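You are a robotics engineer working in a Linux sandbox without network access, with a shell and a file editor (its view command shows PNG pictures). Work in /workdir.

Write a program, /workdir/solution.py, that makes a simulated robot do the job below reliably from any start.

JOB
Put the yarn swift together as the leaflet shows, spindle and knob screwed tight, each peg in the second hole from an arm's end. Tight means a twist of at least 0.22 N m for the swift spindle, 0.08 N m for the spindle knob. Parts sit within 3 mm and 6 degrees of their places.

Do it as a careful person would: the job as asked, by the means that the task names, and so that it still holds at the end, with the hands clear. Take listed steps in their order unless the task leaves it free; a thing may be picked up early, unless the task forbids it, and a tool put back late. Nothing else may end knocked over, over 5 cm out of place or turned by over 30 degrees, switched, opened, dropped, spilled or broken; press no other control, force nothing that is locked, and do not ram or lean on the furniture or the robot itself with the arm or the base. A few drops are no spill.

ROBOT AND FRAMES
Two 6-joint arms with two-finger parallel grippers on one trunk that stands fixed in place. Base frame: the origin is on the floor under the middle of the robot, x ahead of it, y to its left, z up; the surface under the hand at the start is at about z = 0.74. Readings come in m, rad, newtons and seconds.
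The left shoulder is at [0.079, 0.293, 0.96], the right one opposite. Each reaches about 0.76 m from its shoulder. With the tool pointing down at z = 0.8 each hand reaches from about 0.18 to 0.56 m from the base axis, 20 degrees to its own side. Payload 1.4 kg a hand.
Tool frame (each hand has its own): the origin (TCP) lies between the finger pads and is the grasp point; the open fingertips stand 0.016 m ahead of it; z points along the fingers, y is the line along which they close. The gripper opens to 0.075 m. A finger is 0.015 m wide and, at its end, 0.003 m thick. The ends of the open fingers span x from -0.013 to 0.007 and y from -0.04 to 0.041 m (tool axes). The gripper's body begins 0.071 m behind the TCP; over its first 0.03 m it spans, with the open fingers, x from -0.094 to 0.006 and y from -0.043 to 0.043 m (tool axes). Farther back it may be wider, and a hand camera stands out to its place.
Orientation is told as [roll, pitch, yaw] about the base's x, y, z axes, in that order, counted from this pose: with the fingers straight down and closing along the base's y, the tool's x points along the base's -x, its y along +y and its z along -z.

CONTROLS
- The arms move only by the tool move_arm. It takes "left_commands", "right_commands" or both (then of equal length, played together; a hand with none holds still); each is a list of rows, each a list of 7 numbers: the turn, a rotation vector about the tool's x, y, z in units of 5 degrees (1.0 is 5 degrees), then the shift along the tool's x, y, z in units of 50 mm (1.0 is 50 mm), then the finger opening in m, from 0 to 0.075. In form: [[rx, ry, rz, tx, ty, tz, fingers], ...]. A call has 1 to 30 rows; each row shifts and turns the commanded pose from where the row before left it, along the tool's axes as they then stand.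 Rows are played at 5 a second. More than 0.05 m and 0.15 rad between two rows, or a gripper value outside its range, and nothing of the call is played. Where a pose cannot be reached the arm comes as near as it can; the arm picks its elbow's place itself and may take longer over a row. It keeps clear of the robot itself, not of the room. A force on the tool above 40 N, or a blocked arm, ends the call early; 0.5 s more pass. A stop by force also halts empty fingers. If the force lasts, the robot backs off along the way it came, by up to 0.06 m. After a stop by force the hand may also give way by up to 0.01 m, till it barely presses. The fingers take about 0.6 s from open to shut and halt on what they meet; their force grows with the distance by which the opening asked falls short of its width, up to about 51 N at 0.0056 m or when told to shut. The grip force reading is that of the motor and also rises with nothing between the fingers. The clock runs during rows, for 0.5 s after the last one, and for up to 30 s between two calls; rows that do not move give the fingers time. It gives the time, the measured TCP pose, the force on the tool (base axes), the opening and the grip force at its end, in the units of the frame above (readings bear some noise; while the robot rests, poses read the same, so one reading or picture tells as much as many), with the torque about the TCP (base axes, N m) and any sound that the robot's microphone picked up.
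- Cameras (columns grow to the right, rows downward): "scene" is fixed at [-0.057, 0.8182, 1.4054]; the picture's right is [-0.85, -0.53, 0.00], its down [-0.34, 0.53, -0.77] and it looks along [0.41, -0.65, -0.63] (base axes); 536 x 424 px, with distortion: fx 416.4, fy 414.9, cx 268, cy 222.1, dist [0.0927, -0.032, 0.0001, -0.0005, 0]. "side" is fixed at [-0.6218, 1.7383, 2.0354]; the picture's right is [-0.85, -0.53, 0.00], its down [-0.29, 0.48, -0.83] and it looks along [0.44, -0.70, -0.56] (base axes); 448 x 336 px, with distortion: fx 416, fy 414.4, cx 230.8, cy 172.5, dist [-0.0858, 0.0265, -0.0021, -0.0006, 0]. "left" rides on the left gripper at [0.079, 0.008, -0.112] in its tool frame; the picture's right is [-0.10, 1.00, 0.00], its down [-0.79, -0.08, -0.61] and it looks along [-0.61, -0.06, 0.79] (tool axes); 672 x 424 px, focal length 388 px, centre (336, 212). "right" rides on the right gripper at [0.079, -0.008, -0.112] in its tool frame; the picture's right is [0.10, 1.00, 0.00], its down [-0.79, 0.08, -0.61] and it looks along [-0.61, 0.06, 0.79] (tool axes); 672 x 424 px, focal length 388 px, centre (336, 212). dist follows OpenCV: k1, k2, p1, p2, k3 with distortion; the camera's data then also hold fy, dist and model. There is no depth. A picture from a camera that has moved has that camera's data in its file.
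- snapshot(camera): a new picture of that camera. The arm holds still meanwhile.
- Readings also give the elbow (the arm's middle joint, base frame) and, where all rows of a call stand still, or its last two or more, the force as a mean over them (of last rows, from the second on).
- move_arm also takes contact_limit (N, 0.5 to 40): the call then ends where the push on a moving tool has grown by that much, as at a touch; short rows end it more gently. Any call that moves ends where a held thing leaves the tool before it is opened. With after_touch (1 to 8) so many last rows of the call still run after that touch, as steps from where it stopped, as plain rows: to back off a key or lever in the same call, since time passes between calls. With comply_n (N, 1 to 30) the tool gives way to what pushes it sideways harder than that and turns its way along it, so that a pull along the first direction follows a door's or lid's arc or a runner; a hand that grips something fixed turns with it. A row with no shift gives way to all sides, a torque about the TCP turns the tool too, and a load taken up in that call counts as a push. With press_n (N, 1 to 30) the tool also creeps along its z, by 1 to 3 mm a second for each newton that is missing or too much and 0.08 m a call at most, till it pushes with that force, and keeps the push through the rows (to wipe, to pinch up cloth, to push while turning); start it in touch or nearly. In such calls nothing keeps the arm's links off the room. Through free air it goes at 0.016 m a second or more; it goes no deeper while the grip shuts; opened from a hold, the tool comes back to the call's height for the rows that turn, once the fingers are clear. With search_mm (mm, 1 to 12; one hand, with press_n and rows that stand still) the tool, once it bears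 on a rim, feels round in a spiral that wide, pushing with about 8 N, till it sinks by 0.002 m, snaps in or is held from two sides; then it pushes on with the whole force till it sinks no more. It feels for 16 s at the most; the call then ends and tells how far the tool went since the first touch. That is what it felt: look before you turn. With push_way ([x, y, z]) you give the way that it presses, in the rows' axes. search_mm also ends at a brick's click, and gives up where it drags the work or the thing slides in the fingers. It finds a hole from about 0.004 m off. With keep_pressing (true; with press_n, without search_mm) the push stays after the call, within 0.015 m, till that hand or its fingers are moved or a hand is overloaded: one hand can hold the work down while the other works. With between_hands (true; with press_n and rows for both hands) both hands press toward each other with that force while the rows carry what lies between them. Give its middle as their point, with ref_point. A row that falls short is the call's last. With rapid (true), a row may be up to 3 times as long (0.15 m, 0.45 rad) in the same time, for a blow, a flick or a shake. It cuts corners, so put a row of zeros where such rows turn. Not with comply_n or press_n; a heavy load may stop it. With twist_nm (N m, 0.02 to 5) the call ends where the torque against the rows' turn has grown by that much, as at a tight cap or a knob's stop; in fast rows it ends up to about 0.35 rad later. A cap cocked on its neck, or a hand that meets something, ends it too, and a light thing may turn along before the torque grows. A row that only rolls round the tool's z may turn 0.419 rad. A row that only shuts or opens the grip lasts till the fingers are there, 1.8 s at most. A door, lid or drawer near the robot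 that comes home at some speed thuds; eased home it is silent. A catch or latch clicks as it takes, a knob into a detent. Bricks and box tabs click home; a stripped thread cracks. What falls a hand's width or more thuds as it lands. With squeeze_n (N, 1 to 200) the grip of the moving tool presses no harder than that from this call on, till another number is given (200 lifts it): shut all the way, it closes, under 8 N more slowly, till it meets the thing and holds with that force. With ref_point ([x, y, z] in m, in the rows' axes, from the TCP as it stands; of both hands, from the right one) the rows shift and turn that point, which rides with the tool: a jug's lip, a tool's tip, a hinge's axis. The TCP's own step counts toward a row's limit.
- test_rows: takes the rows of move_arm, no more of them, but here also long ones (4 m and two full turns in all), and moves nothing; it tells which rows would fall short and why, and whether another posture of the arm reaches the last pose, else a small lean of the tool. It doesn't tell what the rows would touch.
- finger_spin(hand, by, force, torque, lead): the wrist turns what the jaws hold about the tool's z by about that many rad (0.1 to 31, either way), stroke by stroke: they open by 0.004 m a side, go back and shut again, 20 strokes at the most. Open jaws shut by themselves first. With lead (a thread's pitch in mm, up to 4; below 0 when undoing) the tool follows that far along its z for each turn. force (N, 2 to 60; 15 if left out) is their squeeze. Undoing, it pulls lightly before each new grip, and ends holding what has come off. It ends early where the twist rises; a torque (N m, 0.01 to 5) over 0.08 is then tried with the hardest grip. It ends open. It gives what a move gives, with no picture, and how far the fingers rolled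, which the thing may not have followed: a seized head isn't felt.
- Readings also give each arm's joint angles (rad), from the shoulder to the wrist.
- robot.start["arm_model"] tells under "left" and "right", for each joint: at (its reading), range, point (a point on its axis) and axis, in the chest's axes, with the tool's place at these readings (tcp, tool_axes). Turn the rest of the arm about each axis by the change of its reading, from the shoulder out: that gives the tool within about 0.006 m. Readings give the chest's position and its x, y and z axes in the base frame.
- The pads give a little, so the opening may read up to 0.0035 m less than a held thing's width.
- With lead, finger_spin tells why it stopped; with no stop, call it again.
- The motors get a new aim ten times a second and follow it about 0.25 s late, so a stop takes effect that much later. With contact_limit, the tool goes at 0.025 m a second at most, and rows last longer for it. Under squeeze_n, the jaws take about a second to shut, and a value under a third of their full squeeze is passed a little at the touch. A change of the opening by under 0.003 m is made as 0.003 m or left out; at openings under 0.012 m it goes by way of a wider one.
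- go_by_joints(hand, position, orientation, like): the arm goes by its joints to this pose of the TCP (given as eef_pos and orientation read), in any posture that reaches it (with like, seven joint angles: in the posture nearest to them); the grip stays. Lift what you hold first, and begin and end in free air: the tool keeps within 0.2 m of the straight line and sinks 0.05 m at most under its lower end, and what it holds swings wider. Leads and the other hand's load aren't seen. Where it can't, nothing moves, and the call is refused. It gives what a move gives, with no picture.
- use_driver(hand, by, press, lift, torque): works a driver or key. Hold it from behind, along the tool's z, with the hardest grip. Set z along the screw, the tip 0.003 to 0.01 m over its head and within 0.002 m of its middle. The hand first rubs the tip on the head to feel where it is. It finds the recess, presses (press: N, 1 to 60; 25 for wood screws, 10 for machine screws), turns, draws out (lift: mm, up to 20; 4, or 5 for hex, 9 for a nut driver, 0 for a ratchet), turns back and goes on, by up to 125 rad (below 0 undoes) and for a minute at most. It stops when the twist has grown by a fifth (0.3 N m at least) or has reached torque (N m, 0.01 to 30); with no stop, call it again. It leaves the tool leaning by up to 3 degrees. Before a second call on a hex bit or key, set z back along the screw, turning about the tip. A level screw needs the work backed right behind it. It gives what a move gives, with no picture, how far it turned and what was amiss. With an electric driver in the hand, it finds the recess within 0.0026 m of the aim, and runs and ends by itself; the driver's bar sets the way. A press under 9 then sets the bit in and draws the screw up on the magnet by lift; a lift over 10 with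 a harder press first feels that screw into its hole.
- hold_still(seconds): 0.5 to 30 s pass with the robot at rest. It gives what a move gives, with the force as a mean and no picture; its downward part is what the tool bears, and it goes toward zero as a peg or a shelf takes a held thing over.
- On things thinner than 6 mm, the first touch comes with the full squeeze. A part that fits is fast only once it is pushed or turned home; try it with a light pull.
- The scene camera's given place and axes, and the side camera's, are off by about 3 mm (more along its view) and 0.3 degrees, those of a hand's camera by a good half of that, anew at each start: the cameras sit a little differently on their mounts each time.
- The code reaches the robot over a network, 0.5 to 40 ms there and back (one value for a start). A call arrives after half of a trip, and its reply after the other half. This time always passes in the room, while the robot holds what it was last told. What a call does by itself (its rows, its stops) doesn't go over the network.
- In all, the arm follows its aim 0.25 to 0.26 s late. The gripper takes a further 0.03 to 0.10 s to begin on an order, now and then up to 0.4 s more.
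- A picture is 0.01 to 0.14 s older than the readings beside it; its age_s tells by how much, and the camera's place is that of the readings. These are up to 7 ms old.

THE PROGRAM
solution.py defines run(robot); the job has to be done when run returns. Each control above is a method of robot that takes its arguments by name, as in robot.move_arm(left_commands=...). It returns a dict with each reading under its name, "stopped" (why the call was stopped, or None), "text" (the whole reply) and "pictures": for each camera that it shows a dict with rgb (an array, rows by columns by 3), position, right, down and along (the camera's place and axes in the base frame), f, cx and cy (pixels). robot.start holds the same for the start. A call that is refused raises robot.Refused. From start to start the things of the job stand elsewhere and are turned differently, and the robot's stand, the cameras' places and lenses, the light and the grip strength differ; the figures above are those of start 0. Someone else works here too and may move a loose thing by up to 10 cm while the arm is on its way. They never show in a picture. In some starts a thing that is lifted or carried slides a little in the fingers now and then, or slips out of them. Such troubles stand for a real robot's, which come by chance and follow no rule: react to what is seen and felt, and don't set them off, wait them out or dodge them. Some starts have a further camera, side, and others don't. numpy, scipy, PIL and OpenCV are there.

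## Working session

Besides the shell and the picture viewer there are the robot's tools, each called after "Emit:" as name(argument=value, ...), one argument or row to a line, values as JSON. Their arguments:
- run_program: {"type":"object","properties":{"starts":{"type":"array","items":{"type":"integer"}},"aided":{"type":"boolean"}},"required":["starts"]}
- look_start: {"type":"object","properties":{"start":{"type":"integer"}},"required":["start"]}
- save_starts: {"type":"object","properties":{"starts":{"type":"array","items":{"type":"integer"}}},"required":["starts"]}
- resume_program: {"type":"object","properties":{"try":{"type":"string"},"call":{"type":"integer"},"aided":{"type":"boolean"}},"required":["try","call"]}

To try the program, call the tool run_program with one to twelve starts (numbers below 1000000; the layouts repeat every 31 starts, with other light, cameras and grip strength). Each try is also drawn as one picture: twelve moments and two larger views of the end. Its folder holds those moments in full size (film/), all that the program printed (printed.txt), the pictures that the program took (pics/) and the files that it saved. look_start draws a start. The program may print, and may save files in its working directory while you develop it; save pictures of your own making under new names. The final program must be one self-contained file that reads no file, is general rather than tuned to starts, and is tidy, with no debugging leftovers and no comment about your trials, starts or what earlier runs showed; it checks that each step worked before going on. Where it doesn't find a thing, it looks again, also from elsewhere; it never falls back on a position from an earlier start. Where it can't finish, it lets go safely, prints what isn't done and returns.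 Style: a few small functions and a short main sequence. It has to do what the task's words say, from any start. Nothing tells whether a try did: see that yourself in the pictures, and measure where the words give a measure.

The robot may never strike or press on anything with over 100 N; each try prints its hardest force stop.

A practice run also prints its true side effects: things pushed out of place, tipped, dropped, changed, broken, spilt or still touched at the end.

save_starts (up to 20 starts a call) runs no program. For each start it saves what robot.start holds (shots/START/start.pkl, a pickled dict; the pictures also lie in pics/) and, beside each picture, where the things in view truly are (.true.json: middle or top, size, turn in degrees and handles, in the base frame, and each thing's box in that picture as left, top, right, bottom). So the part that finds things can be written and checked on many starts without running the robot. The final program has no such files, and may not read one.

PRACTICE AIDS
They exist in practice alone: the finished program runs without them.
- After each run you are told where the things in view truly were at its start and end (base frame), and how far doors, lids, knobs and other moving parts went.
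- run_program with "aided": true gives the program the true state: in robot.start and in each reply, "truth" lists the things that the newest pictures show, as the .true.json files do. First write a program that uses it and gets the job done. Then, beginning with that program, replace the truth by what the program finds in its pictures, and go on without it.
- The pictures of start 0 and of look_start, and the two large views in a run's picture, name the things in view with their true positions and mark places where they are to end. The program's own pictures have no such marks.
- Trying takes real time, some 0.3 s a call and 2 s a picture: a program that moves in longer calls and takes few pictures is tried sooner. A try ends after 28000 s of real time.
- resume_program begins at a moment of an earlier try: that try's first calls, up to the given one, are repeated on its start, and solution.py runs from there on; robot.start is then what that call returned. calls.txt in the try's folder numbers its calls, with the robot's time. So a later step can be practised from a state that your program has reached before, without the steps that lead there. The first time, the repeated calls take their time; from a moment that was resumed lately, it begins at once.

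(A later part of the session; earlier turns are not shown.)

```bash
cd /workdir && wc -l src/*.py && ls && ls dev && cat dev/hooks.py && cat dev/final.sh
```

```text
   95 src/a_geom.py
  167 src/b_shapes.py
  107 src/c_belief.py
   60 src/d_kin.py
  203 src/e_vision.py
  152 src/f_hand.py
  223 src/g_bench.py
  244 src/h_plan.py
  314 src/i_steps.py
  371 src/j_fit.py
   79 src/k_main.py
 2015 total
__pycache__
bak
dev
exp
lay0.png
lay1.png
m.png
m1.png
m2.png
pics
runs
shots
solution.py
src
src_old
start0
tools_lay.py
__pycache__
base0.py
bias.py
build.sh
dettest.py
dv.py
ed.py
fake.py
fakes.sh
final.sh
hooks.py
kin.py
lay.py
layouts.pkl
lg.sh
lk.sh
mont.py
multi.sh
pk.py
plantest.py
pp.py
replay.py
resid.py
show.sh
sm.sh
st.py
t_det.py
t_det2.py
t_pick.py
tr.sh
x.sh
# development hooks: logging, checkpoints
LOG=open('log.txt','w')
exec(open('/workdir/dev/lay.py').read())
def P(*a): print(*a,file=LOG); LOG.flush()
TMAX=1050 if 'fake' not in os.getcwd() else 1e9
class Rob:
    _is_robot=True
    def __init__(s,r,n=0): s.r=r; s.start=r.start; s.n=n; s.Refused=r.Refused; s.truth=r.start.get('truth'); s.npic=0; s.t=r.start.get('time_s',0)
    def __getattr__(s,name):
        f=getattr(s.r,name)
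        def g(**kw):
            try: o=f(**kw)
            except s.Refused as e:
                P('   REFUSED',name,e); raise
            if name!='test_rows': s.n+=1
            s.truth=o.get('truth',s.truth); s.t=o.get('time_s',s.t)
            if s.t>TMAX: raise RuntimeError('dev abort')
            if name=='snapshot': s.last_pic=o['pictures'][kw['camera']]; s.npic+=1; return o
            side=kw.get('hand') or ('left' if 'left_commands' in kw or 'right_commands' not in kw else 'right')
            opt={k:(round(v,3) if isinstance(v,float) else v) for k,v in kw.items() if 'commands' not in k and k!='hand'}
            extra=[l for l in o['text'].split('\n') if not l.startswith(('time_s','left_e','right_e','left_o','right_o','left_c','right_c','left_f','right_f','left_g','right_g','left_j','right_j','chest','left joints','right joints','truth'))]
            if side+'_eef_pos' in o:
                P('   #%d %.1fs'%(s.n,s.t),side[0],name if name!='move_arm' else '%dr'%len(kw[side+'_commands']),opt or '',o[side+'_eef_pos'],'F',o[side+'_contact_force'],'M',o[side+'_ft_torque'],'g %.4f %.0f'%(o[side+'_opening'],o[side+'_gripper_force']),' | '.join(extra)[:400])
            else: P('   ',name,o['text'][:400])
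            return o
        return g
LOOKS=[]
_sight=Bench.sight
def sight(self,view,thing,others):
    T0=inv(view.camera.T)@thing.T; r=_sight(self,view,thing,others)
    d=gap(view.camera.T@T0,thing.T)
    self.note=getattr(self,'note',[])+['%s%s'%(thing.name.replace('lower ','L').replace('upper ','U'),('(%.0f,%.0f,%.0f|%.1f)'%(*d[:3]*1000,np.degrees(norm(d[3:]))) if norm(d[:3])>.001 or norm(d[3:])>.01 else '') if r else {False:'!',None:'.'}[r])]
    return r
Bench.sight=sight
_look=Bench.look
def look(self,hand,*a,**k):
    self.note=[]; self.view=None; state=dumps(self); r=_look(self,hand,*a,**k)
    P(' look %d'%len(LOOKS),hand.name,' '.join(self.note))
    pic=self.robot.last_pic; cam=getattr(hand,'camera',hand)
    LOOKS.append(dict(state=state,n=self.robot.n,pic=dict(pic,rgb=None,png=cv2.imencode('.png',np.asarray(pic['rgb'],np.uint8))[1]),cam=cam.T,things=[(t.name,t.T) for t in self.things],hands=[(h.T,h.opening) for h in self.hands],truth=self.robot.truth,side=hand.name))
    with open('looks.pkl','ab') as f: pickle.dump(LOOKS[-1],f); LOOKS[-1]=None
    return r
Bench.look=look
_find=Bench.find
def find(self,view,thing):
    _find(self,view,thing)
    if thing not in self.lost: P('   found',thing.name,thing.p.round(3).tolist(),'lying' if lies(thing) else '')
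Bench.find=find
def checkpoint(B,name,**extra):
    P('== checkpoint',name,'call',B.robot.n,'t %.0f'%B.robot.t)
    open('cp_%s.pkl'%name,'wb').write(dumps((B,B.robot.n,extra)))
def restore(robot,path):
    r=Rob(robot); B,r.n,extra=loads(open(path,'rb').read(),r); return B
def versus(B,*names):
    for u in truth_things(B.robot.truth or []):
        c=[t for t in B.things if t.name==u.name or 'arm' in t.name and 'arm' in u.name]
        if c and (not names or u.name in names):
            t=min(c,key=lambda t:norm(t.p-u.p)); P('    truth',u.name,u.p.round(3).tolist(),'y%.0f est y%.0f'%(np.degrees(heading(u.T[:3,0])),np.degrees(heading(t.T[:3,0]))),'est-true',((t.p-u.p)*1000).round(1))
def NOTE(B,tag,t,T,mouth=0):
    d=gap(T@pose(Z*mouth),t.T@pose(Z*mouth)); tr=[u for u in truth_things(B.robot.truth or []) if u.name==t.name or 'arm' in t.name and 'arm' in u.name]
    u=min(tr,key=lambda u:norm(u.p-t.p)) if tr else None
    P('>>',t.name,tag,'off',(d[:3]*1000).round(1),'tilt',np.degrees(swing(T[:3,2],t.T[:3,2]))[:2].round(1),'yaw %.1f'%wrap(np.degrees(d[5]),180) if t.shape.radius>.12 else '', 'true %s y%.0f est-true %s'%(u.p.round(3).tolist(),np.degrees(heading(u.T[:3,0])),((t.p-u.p)*1000).round(1)) if u else '')
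START=int(os.getcwd().split('start')[-1]) if 'start' in os.getcwd() else 0
#!/bin/bash
# the self-contained build of solution.py
cd /workdir; cat src/[a-y]_*.py | grep -v '#D$' | cat -s | python3 -c "
import sys,re
s=sys.stdin.read()
s=re.sub(r'\n+(?=(def |class |@functools|# -----))',lambda m:'\n\n\n',s)
s=re.sub(r'(@functools.cache)\n+',r'\1\n',s)
sys.stdout.write(s)" > solution.py; python3 -m py_compile solution.py; wc solution.py
```

```bash
cd /workdir && cat src/h_plan.py src/i_steps.py
```

```text
# ---------------------------------------------------------------- room to move, and ways to hold things

CELL, CORNER = 0.002, np.array([-0.1, -0.8])
MARGINS = (-0.004, 0.002, 0.005, 0.01, 0.02)
LAST_RESORT = 20.0
CROWDING = np.array([np.inf, LAST_RESORT, 2.0, 0.6, 0.15, 0.0])
JOINT_MARGINS = np.array([0.1, 0.1, 0.25, 0.06, 0.1, 0.12])


class Relief:
    """The height of the things on the table, cell by cell, grown by each of the margins."""

    def __init__(self, things):
        top = np.zeros((550, 850), np.float32)
        pieces = [apply(thing.T, corners) for thing in things for _, corners in thing.shape.hulls]
        for corners in sorted(pieces, key=lambda corners: corners[:, 2].max()):
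            cv2.fillConvexPoly(top, cv2.convexHull(self.cells(corners)[:, ::-1].copy()), corners[:, 2].max())
        discs = [cv2.getStructuringElement(cv2.MORPH_ELLIPSE, (2 * round(max(m, 0) / CELL) + 1,) * 2) for m in MARGINS]
        self.tops = np.dstack([np.maximum(cv2.dilate(top, disc) + m, TABLE - 0.001 + min(m, 0)) for m, disc in zip(MARGINS, discs)])

    @staticmethod
    def cells(points):
        return np.clip(np.round((points[..., :2] - CORNER) / CELL), 0, [549, 849]).astype(np.int32)

    def crowding(self, poses, points):
        """For each pose, the cost of how near these points come to anything."""
        points = spread_out(poses, points)
        cells = self.cells(points)
        return CROWDING[(points[..., 2:] > self.tops[cells[..., 0], cells[..., 1]]).all(1).sum(1)]


STAND_RELIEF = Relief([Thing("stand", STAND)])


def strain(hand, poses):
    """For each pose of the tool, the cost of how near the joints are to their ends."""
    q = hand.joints(poses)
    spare = np.nan_to_num(np.minimum(q - LIMITS[:, 0], LIMITS[:, 1] - q), nan=-1.0) / JOINT_MARGINS
    least = spare.min(-1)
    return (1.5 / np.maximum(spare, 1) ** 2).sum(-1) + np.where(least > 1, 0, np.where(least > 0.4, LAST_RESORT, np.inf))


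def hand_skin(opening):
    return gripper(round(opening * 500) * 2).skin


def cost(hand, poses, relief, opening):
    """For each pose of the tool, how awkward it is; infinite if it is out of reach or in something's way."""
    total = strain(hand, poses)
    reached = np.isfinite(total)
    total[reached] += relief.crowding(poses[reached], hand_skin(opening))
    return total


class Grip(NamedTuple):
    """How a kind of part is held."""
    width: float
    depth: float  # how far ahead of the TCP the fingers pinch it
    floor: float  # the fingertips stay above this z of the part
    pitch: float  # the lean of the hand that shows its fit best
    steep: float  # beyond this lean the camera shows its fit poorly
    aim: float = 0.0  # mm by which its hole lies farther ahead than the camera makes it seem
    offsets: tuple = (0.0,)  # places along a bar
    necks: tuple = ()  # places along its axis, with their widths, for when it lies on its side


class Way(NamedTuple):
    """One way to hold a part: the hand faces by the yaw, leans forward by the pitch and sideways by the lean."""
    yaw: float
    pitch: float
    offset: float
    width: float
    lean: float = 0.0

    @property
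    def opening(self):
        return self.width + (0.013 if self.lean else 0.02)


FOOT_GRIP = Grip(0.044, 0.004, -0.007, 0.25, 0.7, offsets=(0, 0.037, 0.05, -0.05, 0.075, -0.075))
ARM_GRIP = Grip(0.032, 0.008, -0.005, 0.25, 0.7, 0.6, (0, 0.031, 0.045, -0.045, 0.07, -0.07, 0.1, -0.1))
GRIPS = {"lower foot": FOOT_GRIP, "upper foot": FOOT_GRIP, "lower arm": ARM_GRIP, "upper arm": ARM_GRIP,
         "spindle": Grip(0.034, 0.003, -0.021, 0.15, 0.55, necks=((-0.012, 0.034), (0.027, 0.008), (-0.039, 0.008))),
         "ring": Grip(0.03, 0.011, -0.0035, 0.15, 0.55, -0.5),
         "knob": Grip(0.03, 0.006, -0.0075, 0.0, 0.7),
         "peg": Grip(0.0156, 0.002, 0.026, 0.15, 0.33, -0.9, necks=((0.003, 0.012),))}
PITCHES = (-0.3, 0, 0.15, 0.3, 0.45, 0.6, 0.75, 0.9)
TURNS = np.arange(24) * np.pi / 12


def tool_at(yaw, pitch):
    return rot(Z * yaw) @ rot(-Y * pitch) @ DOWN


def ways_to_hold(thing):
    """Every way to hold the thing as it lies or stands."""
    grip, product = GRIPS[thing.name], itertools.product
    if is_bar(thing):
        return [Way(*way) for way in product((0, np.pi), PITCHES, grip.offsets, [grip.width], (0, -0.18, 0.18))]
    if lies(thing):
        ways = [Way(yaw, pitch, *neck) for yaw, pitch, neck in product((0, np.pi), np.arange(-0.9, 0.91, 0.1), grip.necks)]
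        ways = [way for way in ways if not thing.shape.contains(apply(inv(thing.T) @ grasp(thing, way), hand_skin(way.width + 0.006)))]
        return [way._replace(lean=lean) for way in ways for lean in (0, -0.2, 0.2, -0.4, 0.4)]
    return [Way(yaw, pitch, 0, grip.width) for yaw, pitch in product(TURNS, PITCHES)]


def grasp(thing, way):
    """The pose of the tool for one of those ways."""
    grip, T, yaw = GRIPS[thing.name], thing.T, way.yaw
    depth = 0.009 if lies(thing) and way.width < 0.02 else grip.depth
    below = (0.016 - depth) * np.cos(way.pitch) + 0.007 * abs(np.sin(way.pitch)) + (0.015 if is_bar(thing) else way.opening / 2) * abs(way.lean)
    yaw += heading(T[:3, 0]) if is_bar(thing) else heading(T[:3, 2]) if lies(thing) else 0
    along = np.cos(yaw) * X + np.sin(yaw) * Y
    if lies(thing):
        pinch = apply(T, Z * way.offset)
        pinch[2] = max(pinch[2], TABLE + 0.002 + below)
    else:
        pinch = apply(T, Z * (grip.floor + below)) + way.offset * unit(along - T[:3, 2] * (along @ T[:3, 2]))
    R = rot(along * way.lean) @ tool_at(yaw, way.pitch)
    return pose(pinch - R[:, 2] * depth, R)


def before(T):
    """Where the tool waits and looks before a grasp at T."""
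    return raised(T @ pose(-0.025 * Z), 0.025)


def variants(thing, T):
    """The poses in which the thing looks the same as at T."""
    return np.array([T @ pose(R=rot(Z * turn)) for turn in ((0, np.pi) if is_bar(thing) else TURNS)])


def clockwise_runs(costs):
    """For each of the turns, how many that are not ruled out follow each other clockwise from it."""
    return np.array([np.argmin(np.r_[np.roll(costs[::-1] < LAST_RESORT, i + 1), False]) for i in range(len(costs))])


def delivery(hand, thing, hold, goal, rise, relief):
    """For each variant of the goal, the cost of setting the thing there from above. The hold is the tool in its frame."""
    poses = variants(thing, goal) @ hold
    above = poses + rise * np.outer([0, 0, 1, 0], [0, 0, 0, 1])
    pitch, grip = np.arctan2(-poses[:, 2, 0], -poses[:, 2, 2]), GRIPS[thing.name]
    total = strain(hand, above) / 2 + 1.5 * np.abs(pitch - grip.pitch) + 8 * np.abs(poses[:, 2, 1])
    total += (20 if thing.name == "peg" else 5) * np.maximum(pitch - grip.steep, 0) * (goal[2, 3] > TABLE + 0.02)
    reached = np.isfinite(total)
    total[reached] += cost(hand, poses[reached], relief, grip.width + 0.012)
    if thing.name == "knob" and goal[2, 3] > TABLE + 0.05:
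        total += 0.5 * np.maximum(14 - clockwise_runs(total), 0)
    return total


def dislike(thing, way):
    if is_bar(thing):
        return 15 * abs(way.offset) + (way.offset < 0) + 15 * abs(way.lean)
    return 4 * abs(way.lean) + 2 * (way.width < 0.01)


def pickups(hands, thing, relief):
    """The ways in which the hands can get hold of the thing: cost, hand and way."""
    found = []
    for opening, group in itertools.groupby(sorted(ways_to_hold(thing), key=lambda way: way.opening), lambda way: way.opening):
        ways = list(group)
        poses = np.array([grasp(thing, way) for way in ways])
        waits = np.array([before(T) for T in poses])
        for hand in hands:
            total = [dislike(thing, way) for way in ways] + cost(hand, poses, relief, opening) + cost(hand, waits, relief, opening) / 3
            total += 0.15 * np.nan_to_num(np.abs(hand.joints(waits) - hand.joints(hand.T))).max(1)
            for T in hand.mishaps:
                total += 3 * (np.linalg.norm((poses - T)[:, :3] * [1, 1, 1, 25], axis=(1, 2)) < 0.7)
            found += [(value, hand, way) for value, way in zip(total, ways) if np.isfinite(value)]
    return sorted(found, key=lambda option: option[0])


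def overhang(thing):
    """The shift that draws the thing out from under the robot's stand."""
    points = apply(thing.T, thing.shape.skin)
    return X * np.max(0.18 - points[np.abs(points[:, 1]) < 0.44, 0], initial=0)


def near_stand(hand, T, opening):
    """The robot keeps its hands off its stand by their readings, wherever they truly are."""
    return 0 if T[0, 3] > 0.36 else 10 * min(STAND_RELIEF.crowding(hand.reading(T)[None], hand_skin(opening))[0], 1)


def plan_move(options, thing, goal, rise, relief):
    """Of these pickups, the cheapest one that also takes the thing to the goal: cost, hand and way."""
    best, known = (np.inf, None, None), {}
    if relief.crowding(moved(thing.T, 0.04 * Z + overhang(thing))[None], thing.shape.skin) >= LAST_RESORT:
        return best
    for value, hand, way in options:
        if value >= best[0]:
            break
        key = (hand, way[1:4]) if not is_bar(thing) and not lies(thing) else (hand, way[:4])
        if key not in known:
            known[key] = delivery(hand, thing, inv(thing.T) @ grasp(thing, way._replace(lean=0)), goal, rise, relief).min()
        if value + known[key] < best[0]:
            total = value + known[key] + near_stand(hand, grasp(thing, way), way.opening)
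            best = min(best, (total, hand, way), key=lambda plan: plan[0])
    return best


def within_reach(hand, read):
    """This reading, drawn towards the arm's base or away from it till the arm can get there."""
    out = unit((read[:3, 3] - shoulder(hand.sign)) * [1, 1, 0])
    for shift in sorted(np.arange(-0.25, 0.1, 0.01), key=abs):
        if slack(inverse(hand.sign, moved(read, out * shift))) > 0.04:
            return moved(read, out * shift)
    return read


def crossing(hand, tops, bow):
    """Readings that lead from one pose to the other by the joints, which bow out by that much on the way."""
    qa, qb = np.nan_to_num(inverse(hand.sign, np.array(tops)))
    shares = np.linspace(0, 1, int(((np.abs(qb - qa) + 1.3 * np.abs(bow)) * [1.2, 1.2, 1, 1, 1, 1]).max() / 0.115) + 2)
    q = qa + np.outer(shares, qb - qa) + np.outer(np.sin(np.pi * shares), bow)
    return [forward(hand.sign, joints)[0] for joints in q] if slack(q).min() > 0.02 else []


def route(hand, goal, relief):
    """Readings that lead to the goal, or as near as the arm gets: up, across as low as is safe, and down."""
    points = hand.shape.skin
    if hand.held:
        points = np.vstack([points, apply(hand.held.local, hand.held.shape.skin)])
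    ends = (hand.arm.read, within_reach(hand, hand.reading(goal)))
    errors = (inv(hand.arm.read) @ hand.T, inv(hand.reading(goal)) @ goal)
    lowest = [apply(T, points)[:, 2].min() for T in (hand.T, goal)]
    best, bows = (np.inf, None), np.outer((0, -0.3, 0.3), (0, 1, -1.2, 0.2, 0, 0))
    for _ in range(12):
        for height, bow in itertools.product((0.765, 0.79, 0.82, 0.85, 0.88, 0.91, 0.94), bows):
            tops = [within_reach(hand, raised(T, max(height - low, 0))) for T, low in zip(ends, lowest)]
            if across := crossing(hand, tops, bow):
                path = line(ends[0], tops[0], 0.03)[:-1] + across + line(tops[1], ends[1], 0.025)
                dense = np.array([between(A, B, k) @ between(*errors, i / len(across))
                                  for i, (A, B) in enumerate(zip(across, across[1:])) for k in (0.33, 0.67, 1)])
                on_way = np.minimum(*[np.linalg.norm(dense[:, :3, 3] - T[:3, 3], axis=1) for T in (hand.T, goal)]) > 0.03
                crowding = relief.crowding(dense, points)
                if crowding.max() < LAST_RESORT:
                    best = min(best, (8 * (crowding * on_way).max() + 0.05 * len(path), path), key=lambda option: option[0])
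        if best[1]:
            return best[1]
        bows = bows * [0, 1, 1, 1, 0, 0] * 0.8 + RANDOM.normal(0, [0.2, 0.1, 0.1, 0.1, 0, 0.6], bows.shape)
    raise Trouble(f"the {hand.name} hand finds no clear way")


# ---------------------------------------------------------------- looking round

LOOKOUTS = [np.array([x, y, TABLE]) for x in (0.27, 0.42, 0.57) for y in (-0.3, -0.05, 0.2, 0.45)]


def obstacles(bench, *but):
    return Relief([thing for thing in bench.things + [bench.stand] if thing not in but])


def park(bench, hand):
    aside = pose([0.17, 0.56 * hand.sign, 0.95], tool_at(1.15 * hand.sign, 0.1))
    if norm(hand.p - aside[:3, 3]) > 0.08:
        hand.lag = np.zeros(6)
        hand.play(route(hand, aside, obstacles(bench, hand.held)))


def travel(bench, hand, T):
    """Bring the tool to T, after getting the other hand out of the way."""
    park(bench, bench.hands[hand is bench.hands[0]])
    hand.lag = np.zeros(6)
    hand.play(route(hand, T, obstacles(bench, hand.held)))


def look_at(bench, point):
    """Look at the point from above, with an empty hand, and search that picture for whatever is lost."""
    relief, best = obstacles(bench), (np.inf, None, None)
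    for hand in bench.hands:
        sight = apply(hand.camera.local, 0.33 * unit([0, -0.22, 1]))
        poses = np.array([pose(point - R @ sight, R) for R in itertools.starmap(tool_at, itertools.product(TURNS, (-0.15, 0, 0.2)))])
        total = cost(hand, poses, relief, OPEN) + 0.3 * np.nan_to_num(np.abs(hand.joints(poses) - hand.joints(hand.T))).max(1)
        if not hand.held and total.min() < best[0]:
            best = (total.min(), hand, poses[total.argmin()])
    _, hand, T = best
    if hand is None:
        return {}
    hand.grip = OPEN
    travel(bench, hand, T)
    seen = bench.look(hand)
    bench.search()
    return seen


def locate(bench, thing):
    """If the thing is lost, look for it: first where it was last, then all over the table."""
    thing = thing.chain[-1]
    if thing not in bench.lost:
        return
    last = np.r_[thing.p[:2], TABLE]
    points = sorted(LOOKOUTS, key=lambda point: norm(point - last))
    for point in [last] * bool(thing.p[2]) + points + [point + [0.06, 0.11, 0] for point in points]:
        look_at(bench, point)
        if thing not in bench.lost:
            return
    raise Trouble(f"the {thing.name} is nowhere to be seen")


def tell_apart(bench, kind, *shapes):
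    """The two feet differ only in the side that their notch is on, and so do the two arms."""
    lower, upper = bench.parts["lower " + kind], bench.parts["upper " + kind]
    margin = 0
    for thing, sign in ((lower, 1), (upper, -1)) * 2:
        if abs(margin) < 12:
            look_at(bench, thing.p + 0.03 * RANDOM.normal(size=3) * [1, 1, 0] * (margin != 0))
            doubt = 2 * bench.belief.doubt(thing, bench.view.camera) + LEEWAY
            fits = [bench.view.fit(Thing(kind, shape, thing.T), bench.around(thing), doubt) for shape in shapes]
            margin += sign * sum(k * found.count * (found.met - 0.5) for k, found in zip((1, -1), fits) if all(fits))
            P('>> twins', kind, round(margin), [f and (round(f.met, 2), f.count) for f in fits])  #D
    for thing, name, shape in zip((lower, upper) if margin > 0 else (upper, lower), ("lower ", "upper "), shapes):
        thing.name, thing.shape = name + kind, shape
        bench.parts[thing.name] = thing


def survey(bench):
    """Find everything: large things in the scene picture, the rest with the hands' cameras."""
    picture = bench.robot.start["pictures"]["scene"]
    scene = View(picture, bench.belief.enter(Thing("camera", local=stated_pose(picture)), [0.004] * 3 + [0.005] * 3))
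    for thing in list(bench.lost):
        if thing.shape.radius > 0.1:
            bench.find(scene, thing)
    for hand in bench.hands:
        bench.look(hand)
        bench.search()
    for name in ("block", "spindle"):
        bench.forget(bench.parts[name])
        locate(bench, bench.parts[name])
    for thing in bench.parts.values():
        locate(bench, thing)
    tell_apart(bench, "foot", LOWER_FOOT, UPPER_FOOT)
    tell_apart(bench, "arm", LOWER_ARM, UPPER_ARM)


def vouched(seen, thing):
    """Whether anything was seen of the thing and of all that stands with it."""
    return any(seen[other] for other in seen if other.chain[-1] is thing.chain[-1])


def must_see(bench, hand, thing):
    """Look, and make sure that the thing is where it should be."""
    seen = bench.look(hand)
    if seen.get(thing) is False and (thing.name == "peg" or not vouched(seen, thing)):
        bench.missed = thing if thing.name == "peg" else thing.chain[-1]
        raise Trouble(f"the {thing.name} is not where it was")


def verify(bench, thing):
    """Have a good look at a thing that was missed. What is gone from there is lost, till it is found again."""
    seen = look_at(bench, thing.p)
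    near = [other for other in seen if seen[other] is False and norm(other.p - thing.p) < 0.1]
    for gone in {other.chain[-1] for other in near if not vouched(seen, other)}:
        bench.forget(gone)
    if thing in near and thing.carrier and vouched(seen, thing):
        bench.forget(thing)
    bench.search()


# ---------------------------------------------------------------- taking parts and setting them down

def reach_for(bench, hand, thing, way):
    """Put the open fingers round the thing."""
    hand.grip = way.opening
    travel(bench, hand, before(grasp(thing, way)))
    must_see(bench, hand, thing)
    hand.settle(raised(grasp(thing, way), 0.028), 0.003)
    hand.trim()
    hand.go(raised(grasp(thing, way), 0.005), stride=0.012)
    must_see(bench, hand, thing)
    hand.settle(grasp(thing, way), 0.001, tries=2)


def close_on(bench, hand, thing, width):
    """Shut the fingers, which centres the thing between them and turns it flat against them."""
    hand.fingers(0)
    if abs(hand.opening - width) > 0.004:
        bench.shake(thing, 3)
        raise Trouble(f"the fingers have not closed on the {thing.name}")
    local = inv(hand.T) @ thing.T
    if is_bar(thing):
        local = moved(local, turn=swing(local[:3, 1], Y * np.sign(local[1, 1])))
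    else:
        local = moved(local, turn=swing(local[:3, 2], unit(local[:3, 2] * [1, 0, 1])))
    ahead = np.r_[unit(np.cross(hand.T[:3, 1], Z)) @ hand.T[:3, :3], 0, 0, 0]
    spread = np.vstack([np.diag([0.0007, 0.0007, 0.0007, 0.008, 0.02, 0.008]), 0.0015 * ahead])
    bench.belief.put(thing, moved(local, -Y * local[1, 3]), spread, hand)
    hand.held = thing


def lift(hand, height):
    """Straight up at first, then on to that height as near to straight as the arm can."""
    top = within_reach(hand, hand.reading(moved(hand.T, Z * height + (overhang(hand.held) if hand.held else 0))))
    start = raised(hand.arm.read, min(height, 0.02))
    hand.play(line(hand.arm.read, start, 0.012) + line(start, top, 0.015))


def take(bench, hand, thing, way):
    hand.mishaps.append(grasp(thing, way))
    reach_for(bench, hand, thing, way)
    close_on(bench, hand, thing, way.width)
    lift(hand, 0.035)
    hand.mishaps.pop()
    bench.look(hand)


def let_go(bench, hand, carrier=None):
    thing, hand.held = hand.held, None
    hand.fingers(hand.opening + 0.014)
    bench.belief.hand_over(thing, carrier)
    bench.belief.loosen(thing, [0.001] * 3 + [0.01] * 3)


def withdraw(bench, hand):
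    lift(hand, 0.045)
    return bench.look(hand)


def best_variant(bench, hand, goal, rise):
    thing = hand.held
    costs = delivery(hand, thing, inv(thing.local), goal, rise, obstacles(bench, thing))
    if np.isinf(costs.min()):
        raise Trouble(f"the {thing.name} can't be brought to its place as it is held")
    return variants(thing, goal)[costs.argmin()]


def set_down(bench, hand, goal):
    """Put the held thing on the table."""
    thing = hand.held
    goal = best_variant(bench, hand, goal, 0.02)
    travel(bench, hand, raised(goal, 0.02) @ inv(thing.local))
    bench.look(hand)
    hand.trim()
    hand.go(raised(goal, -0.002) @ inv(thing.local), stride=0.007)
    let_go(bench, hand)
    bench.belief.put(thing, levelled(thing.T, rest_for(thing)), play(thing) * [3, 3, 2, 30 if lies(thing) else 1, 30 if lies(thing) else 1, 3])
    if withdraw(bench, hand).get(thing) is False:
        verify(bench, thing)


# ---------------------------------------------------------------- where to build, and where parts wait

# Half sizes of the rectangles about the site, along the lower foot and across it, that a waiting part has to keep out of.
FEET = [(0.16, 0.045), (0.055, 0.16)]
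KEEP_OUT = {"lower foot": [], "upper foot": FEET[:1], "spindle": FEET, "ring": FEET, "lower arm": FEET, "peg": [(0.25, 0.25)],
            "upper arm": FEET + [(0.05, 0.225)], "knob": [(0.24, 0.055), (0.055, 0.24), (0.1, 0.1)]}
CROSS = np.array([(a, b, -0.01) for k in np.linspace(-0.145, 0.145, 15) for w in (-0.03, 0.03) for a, b in ((k, w), (w, k))])
SWEEP = np.array([(r * np.cos(a), r * np.sin(a), 0.052) for r in (0.17, 0.204) for a in np.arange(0, 2 * np.pi, 0.08)])


def in_the_way(thing, poses):
    """For each of these poses in the site's frame, whether the thing would hinder the work from there."""
    points = np.abs(spread_out(poses, thing.shape.skin)[..., :2])
    return sum(((points < half).all(2).any(1) for half in KEEP_OUT[thing.name]), np.zeros(len(poses), bool))


def choose_site(bench):
    """A place for the lower foot: near both arms, with room for the swift to spin, and with few parts to clear away."""
    foot, loose = bench.parts["lower foot"], [thing for thing in bench.parts.values() if thing.name in KEEP_OUT]
    sites = np.array([levelled(foot.T, rest_for(foot))] + [
        pose((x, y, 0), rot(Z * yaw)) @ rest_for(foot)
        for x, y, yaw in itertools.product(np.arange(0.33, 0.48, 0.0125), np.arange(0.04, 0.36, 0.02), TURNS[:12])])
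    relief, places = obstacles(bench, *loose), sites[:, :2, 3]
    total = relief.crowding(sites, SWEEP) + relief.crowding(sites, CROSS) + 50 * ~bench.on_table(sites, CROSS)
    total += 100 * np.maximum(np.linalg.norm(places - shoulder(1)[:2], axis=1) - 0.4, 0)
    total += 25 * np.maximum(np.linalg.norm(places - shoulder(-1)[:2], axis=1) - 0.58, 0)
    total += sum((3 if is_bar(thing) else 2) * in_the_way(thing, np.linalg.inv(sites) @ thing.T) for thing in loose)
    total[0] -= 1.5
    P('>> site', total.min().round(1), total.argmin(), places[total.argmin()], round(np.degrees(heading(sites[total.argmin(), :3, 0]))))  #D
    return sites[total.argmin()]


def rest_for(thing):
    return KINDS[thing.name].rests[thing.name == "spindle"]


def rests(bench, thing, relief, count):
    """Some free places on the table where the thing can wait."""
    places = RANDOM.uniform([0.24, -0.35, -np.pi], [0.6, 0.6, np.pi], (4000, 3))
    poses = np.array([pose((x, y, 0), rot(Z * yaw)) @ rest_for(thing) for x, y, yaw in places])
    poses = poses[bench.on_table(poses, 1.1 * thing.shape.skin[::3]) & ~in_the_way(thing, inv(bench.site) @ poses)]
    crowding = relief.crowding(poses, thing.shape.skin)
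    return poses[np.argsort(crowding, kind="stable")[:min(count, (crowding < 0.5).sum())]]


def plan_relay(bench, thing, goal, rise):
    """The cheapest move to a free place from which the thing can go to the goal, if one is given: cost, hand, way, place."""
    relief, best = obstacles(bench, thing), (np.inf, None, None, None)
    options = pickups(bench.hands, thing, relief)
    for rest in rests(bench, thing, relief, 60) if options else ():
        total, hand, way = plan_move(options, thing, rest, 0.02, relief)
        if total < best[0]:
            there = Thing(thing.name, thing.shape, rest)
            onward = pickups(bench.hands, there, relief)
            total += plan_move(onward, there, rest if goal is None else goal, rise, relief)[0]
            best = min(best, (total, hand, way, rest), key=lambda plan: plan[0])
    P('PLAN relay', thing.name, '%.1f' % best[0], best[1] and (best[1].name, np.round(best[2], 3), best[3][:2, 3]))  #D
    return best


def put_aside(bench, thing, goal=None, rise=0.02, limit=np.inf):
    """Move the thing to a better place, if that can be done for less than the limit."""
    total, hand, way, rest = plan_relay(bench, thing, goal, rise)
    if total < limit:
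        take(bench, hand, thing, way)
        set_down(bench, hand, rest)
    return total < limit


def empty(bench, hand):
    """Set down whatever the hand holds, at the easiest free place."""
    if hand.held:
        relief = obstacles(bench, hand.held)
        places = rests(bench, hand.held, relief, 100)
        costs = [delivery(hand, hand.held, inv(hand.held.local), place, 0.02, relief).min() for place in places]
        if not np.isfinite(costs).any():
            raise Trouble(f"there is no place to set the {hand.held.name} down")
        set_down(bench, hand, places[np.argmin(costs)])


def fetch(bench, thing, goal, rise):
    """Take the thing up so that it can go to the goal; if no one grasp does that well, move it to a better place first."""
    for hand in bench.hands:
        if hand.held is thing and np.isfinite(delivery(hand, thing, inv(thing.local), goal, rise, obstacles(bench, thing)).min()):
            return hand
        empty(bench, hand)
    for relays in range(3):
        locate(bench, thing)
        relief = obstacles(bench, thing)
        total, hand, way = plan_move(pickups(bench.hands, thing, relief), thing, goal, rise, relief)
        P('PLAN', thing.name, '%.1f' % total, hand and hand.name, way and np.round(way, 3))  #D
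        stays = thing.name in ("peg", "spindle") and not lies(thing)
        if total < 6 + 3 * relays or stays and hand or not put_aside(bench, thing, goal, rise, total - 1.5):
            break
    else:
        hand = None
    if hand is None:
        raise Trouble(f"the {thing.name} can't be brought to its place")
    take(bench, hand, thing, way)
    return hand


def lay_foot(bench):
    """Clear a site, and lay the lower foot there."""
    foot = bench.parts["lower foot"]
    for thing in bench.parts.values():
        locate(bench, thing)
    bench.site = choose_site(bench)
    for thing in sorted(bench.parts.values(), key=lambda thing: thing.shape.radius):
        if thing.name in KEEP_OUT and in_the_way(thing, inv(bench.site)[None] @ thing.T)[0] and not put_aside(bench, thing):
            raise Trouble(f"the {thing.name} can't be cleared away")
    if norm(gap(foot.T, bench.site)) > 0.01:
        set_down(bench, fetch(bench, foot, bench.site, 0.02), bench.site)
    locate(bench, foot)
    if norm(foot.p - bench.site[:3, 3]) > 0.015:
        raise Trouble("the lower foot is not at its site")
```

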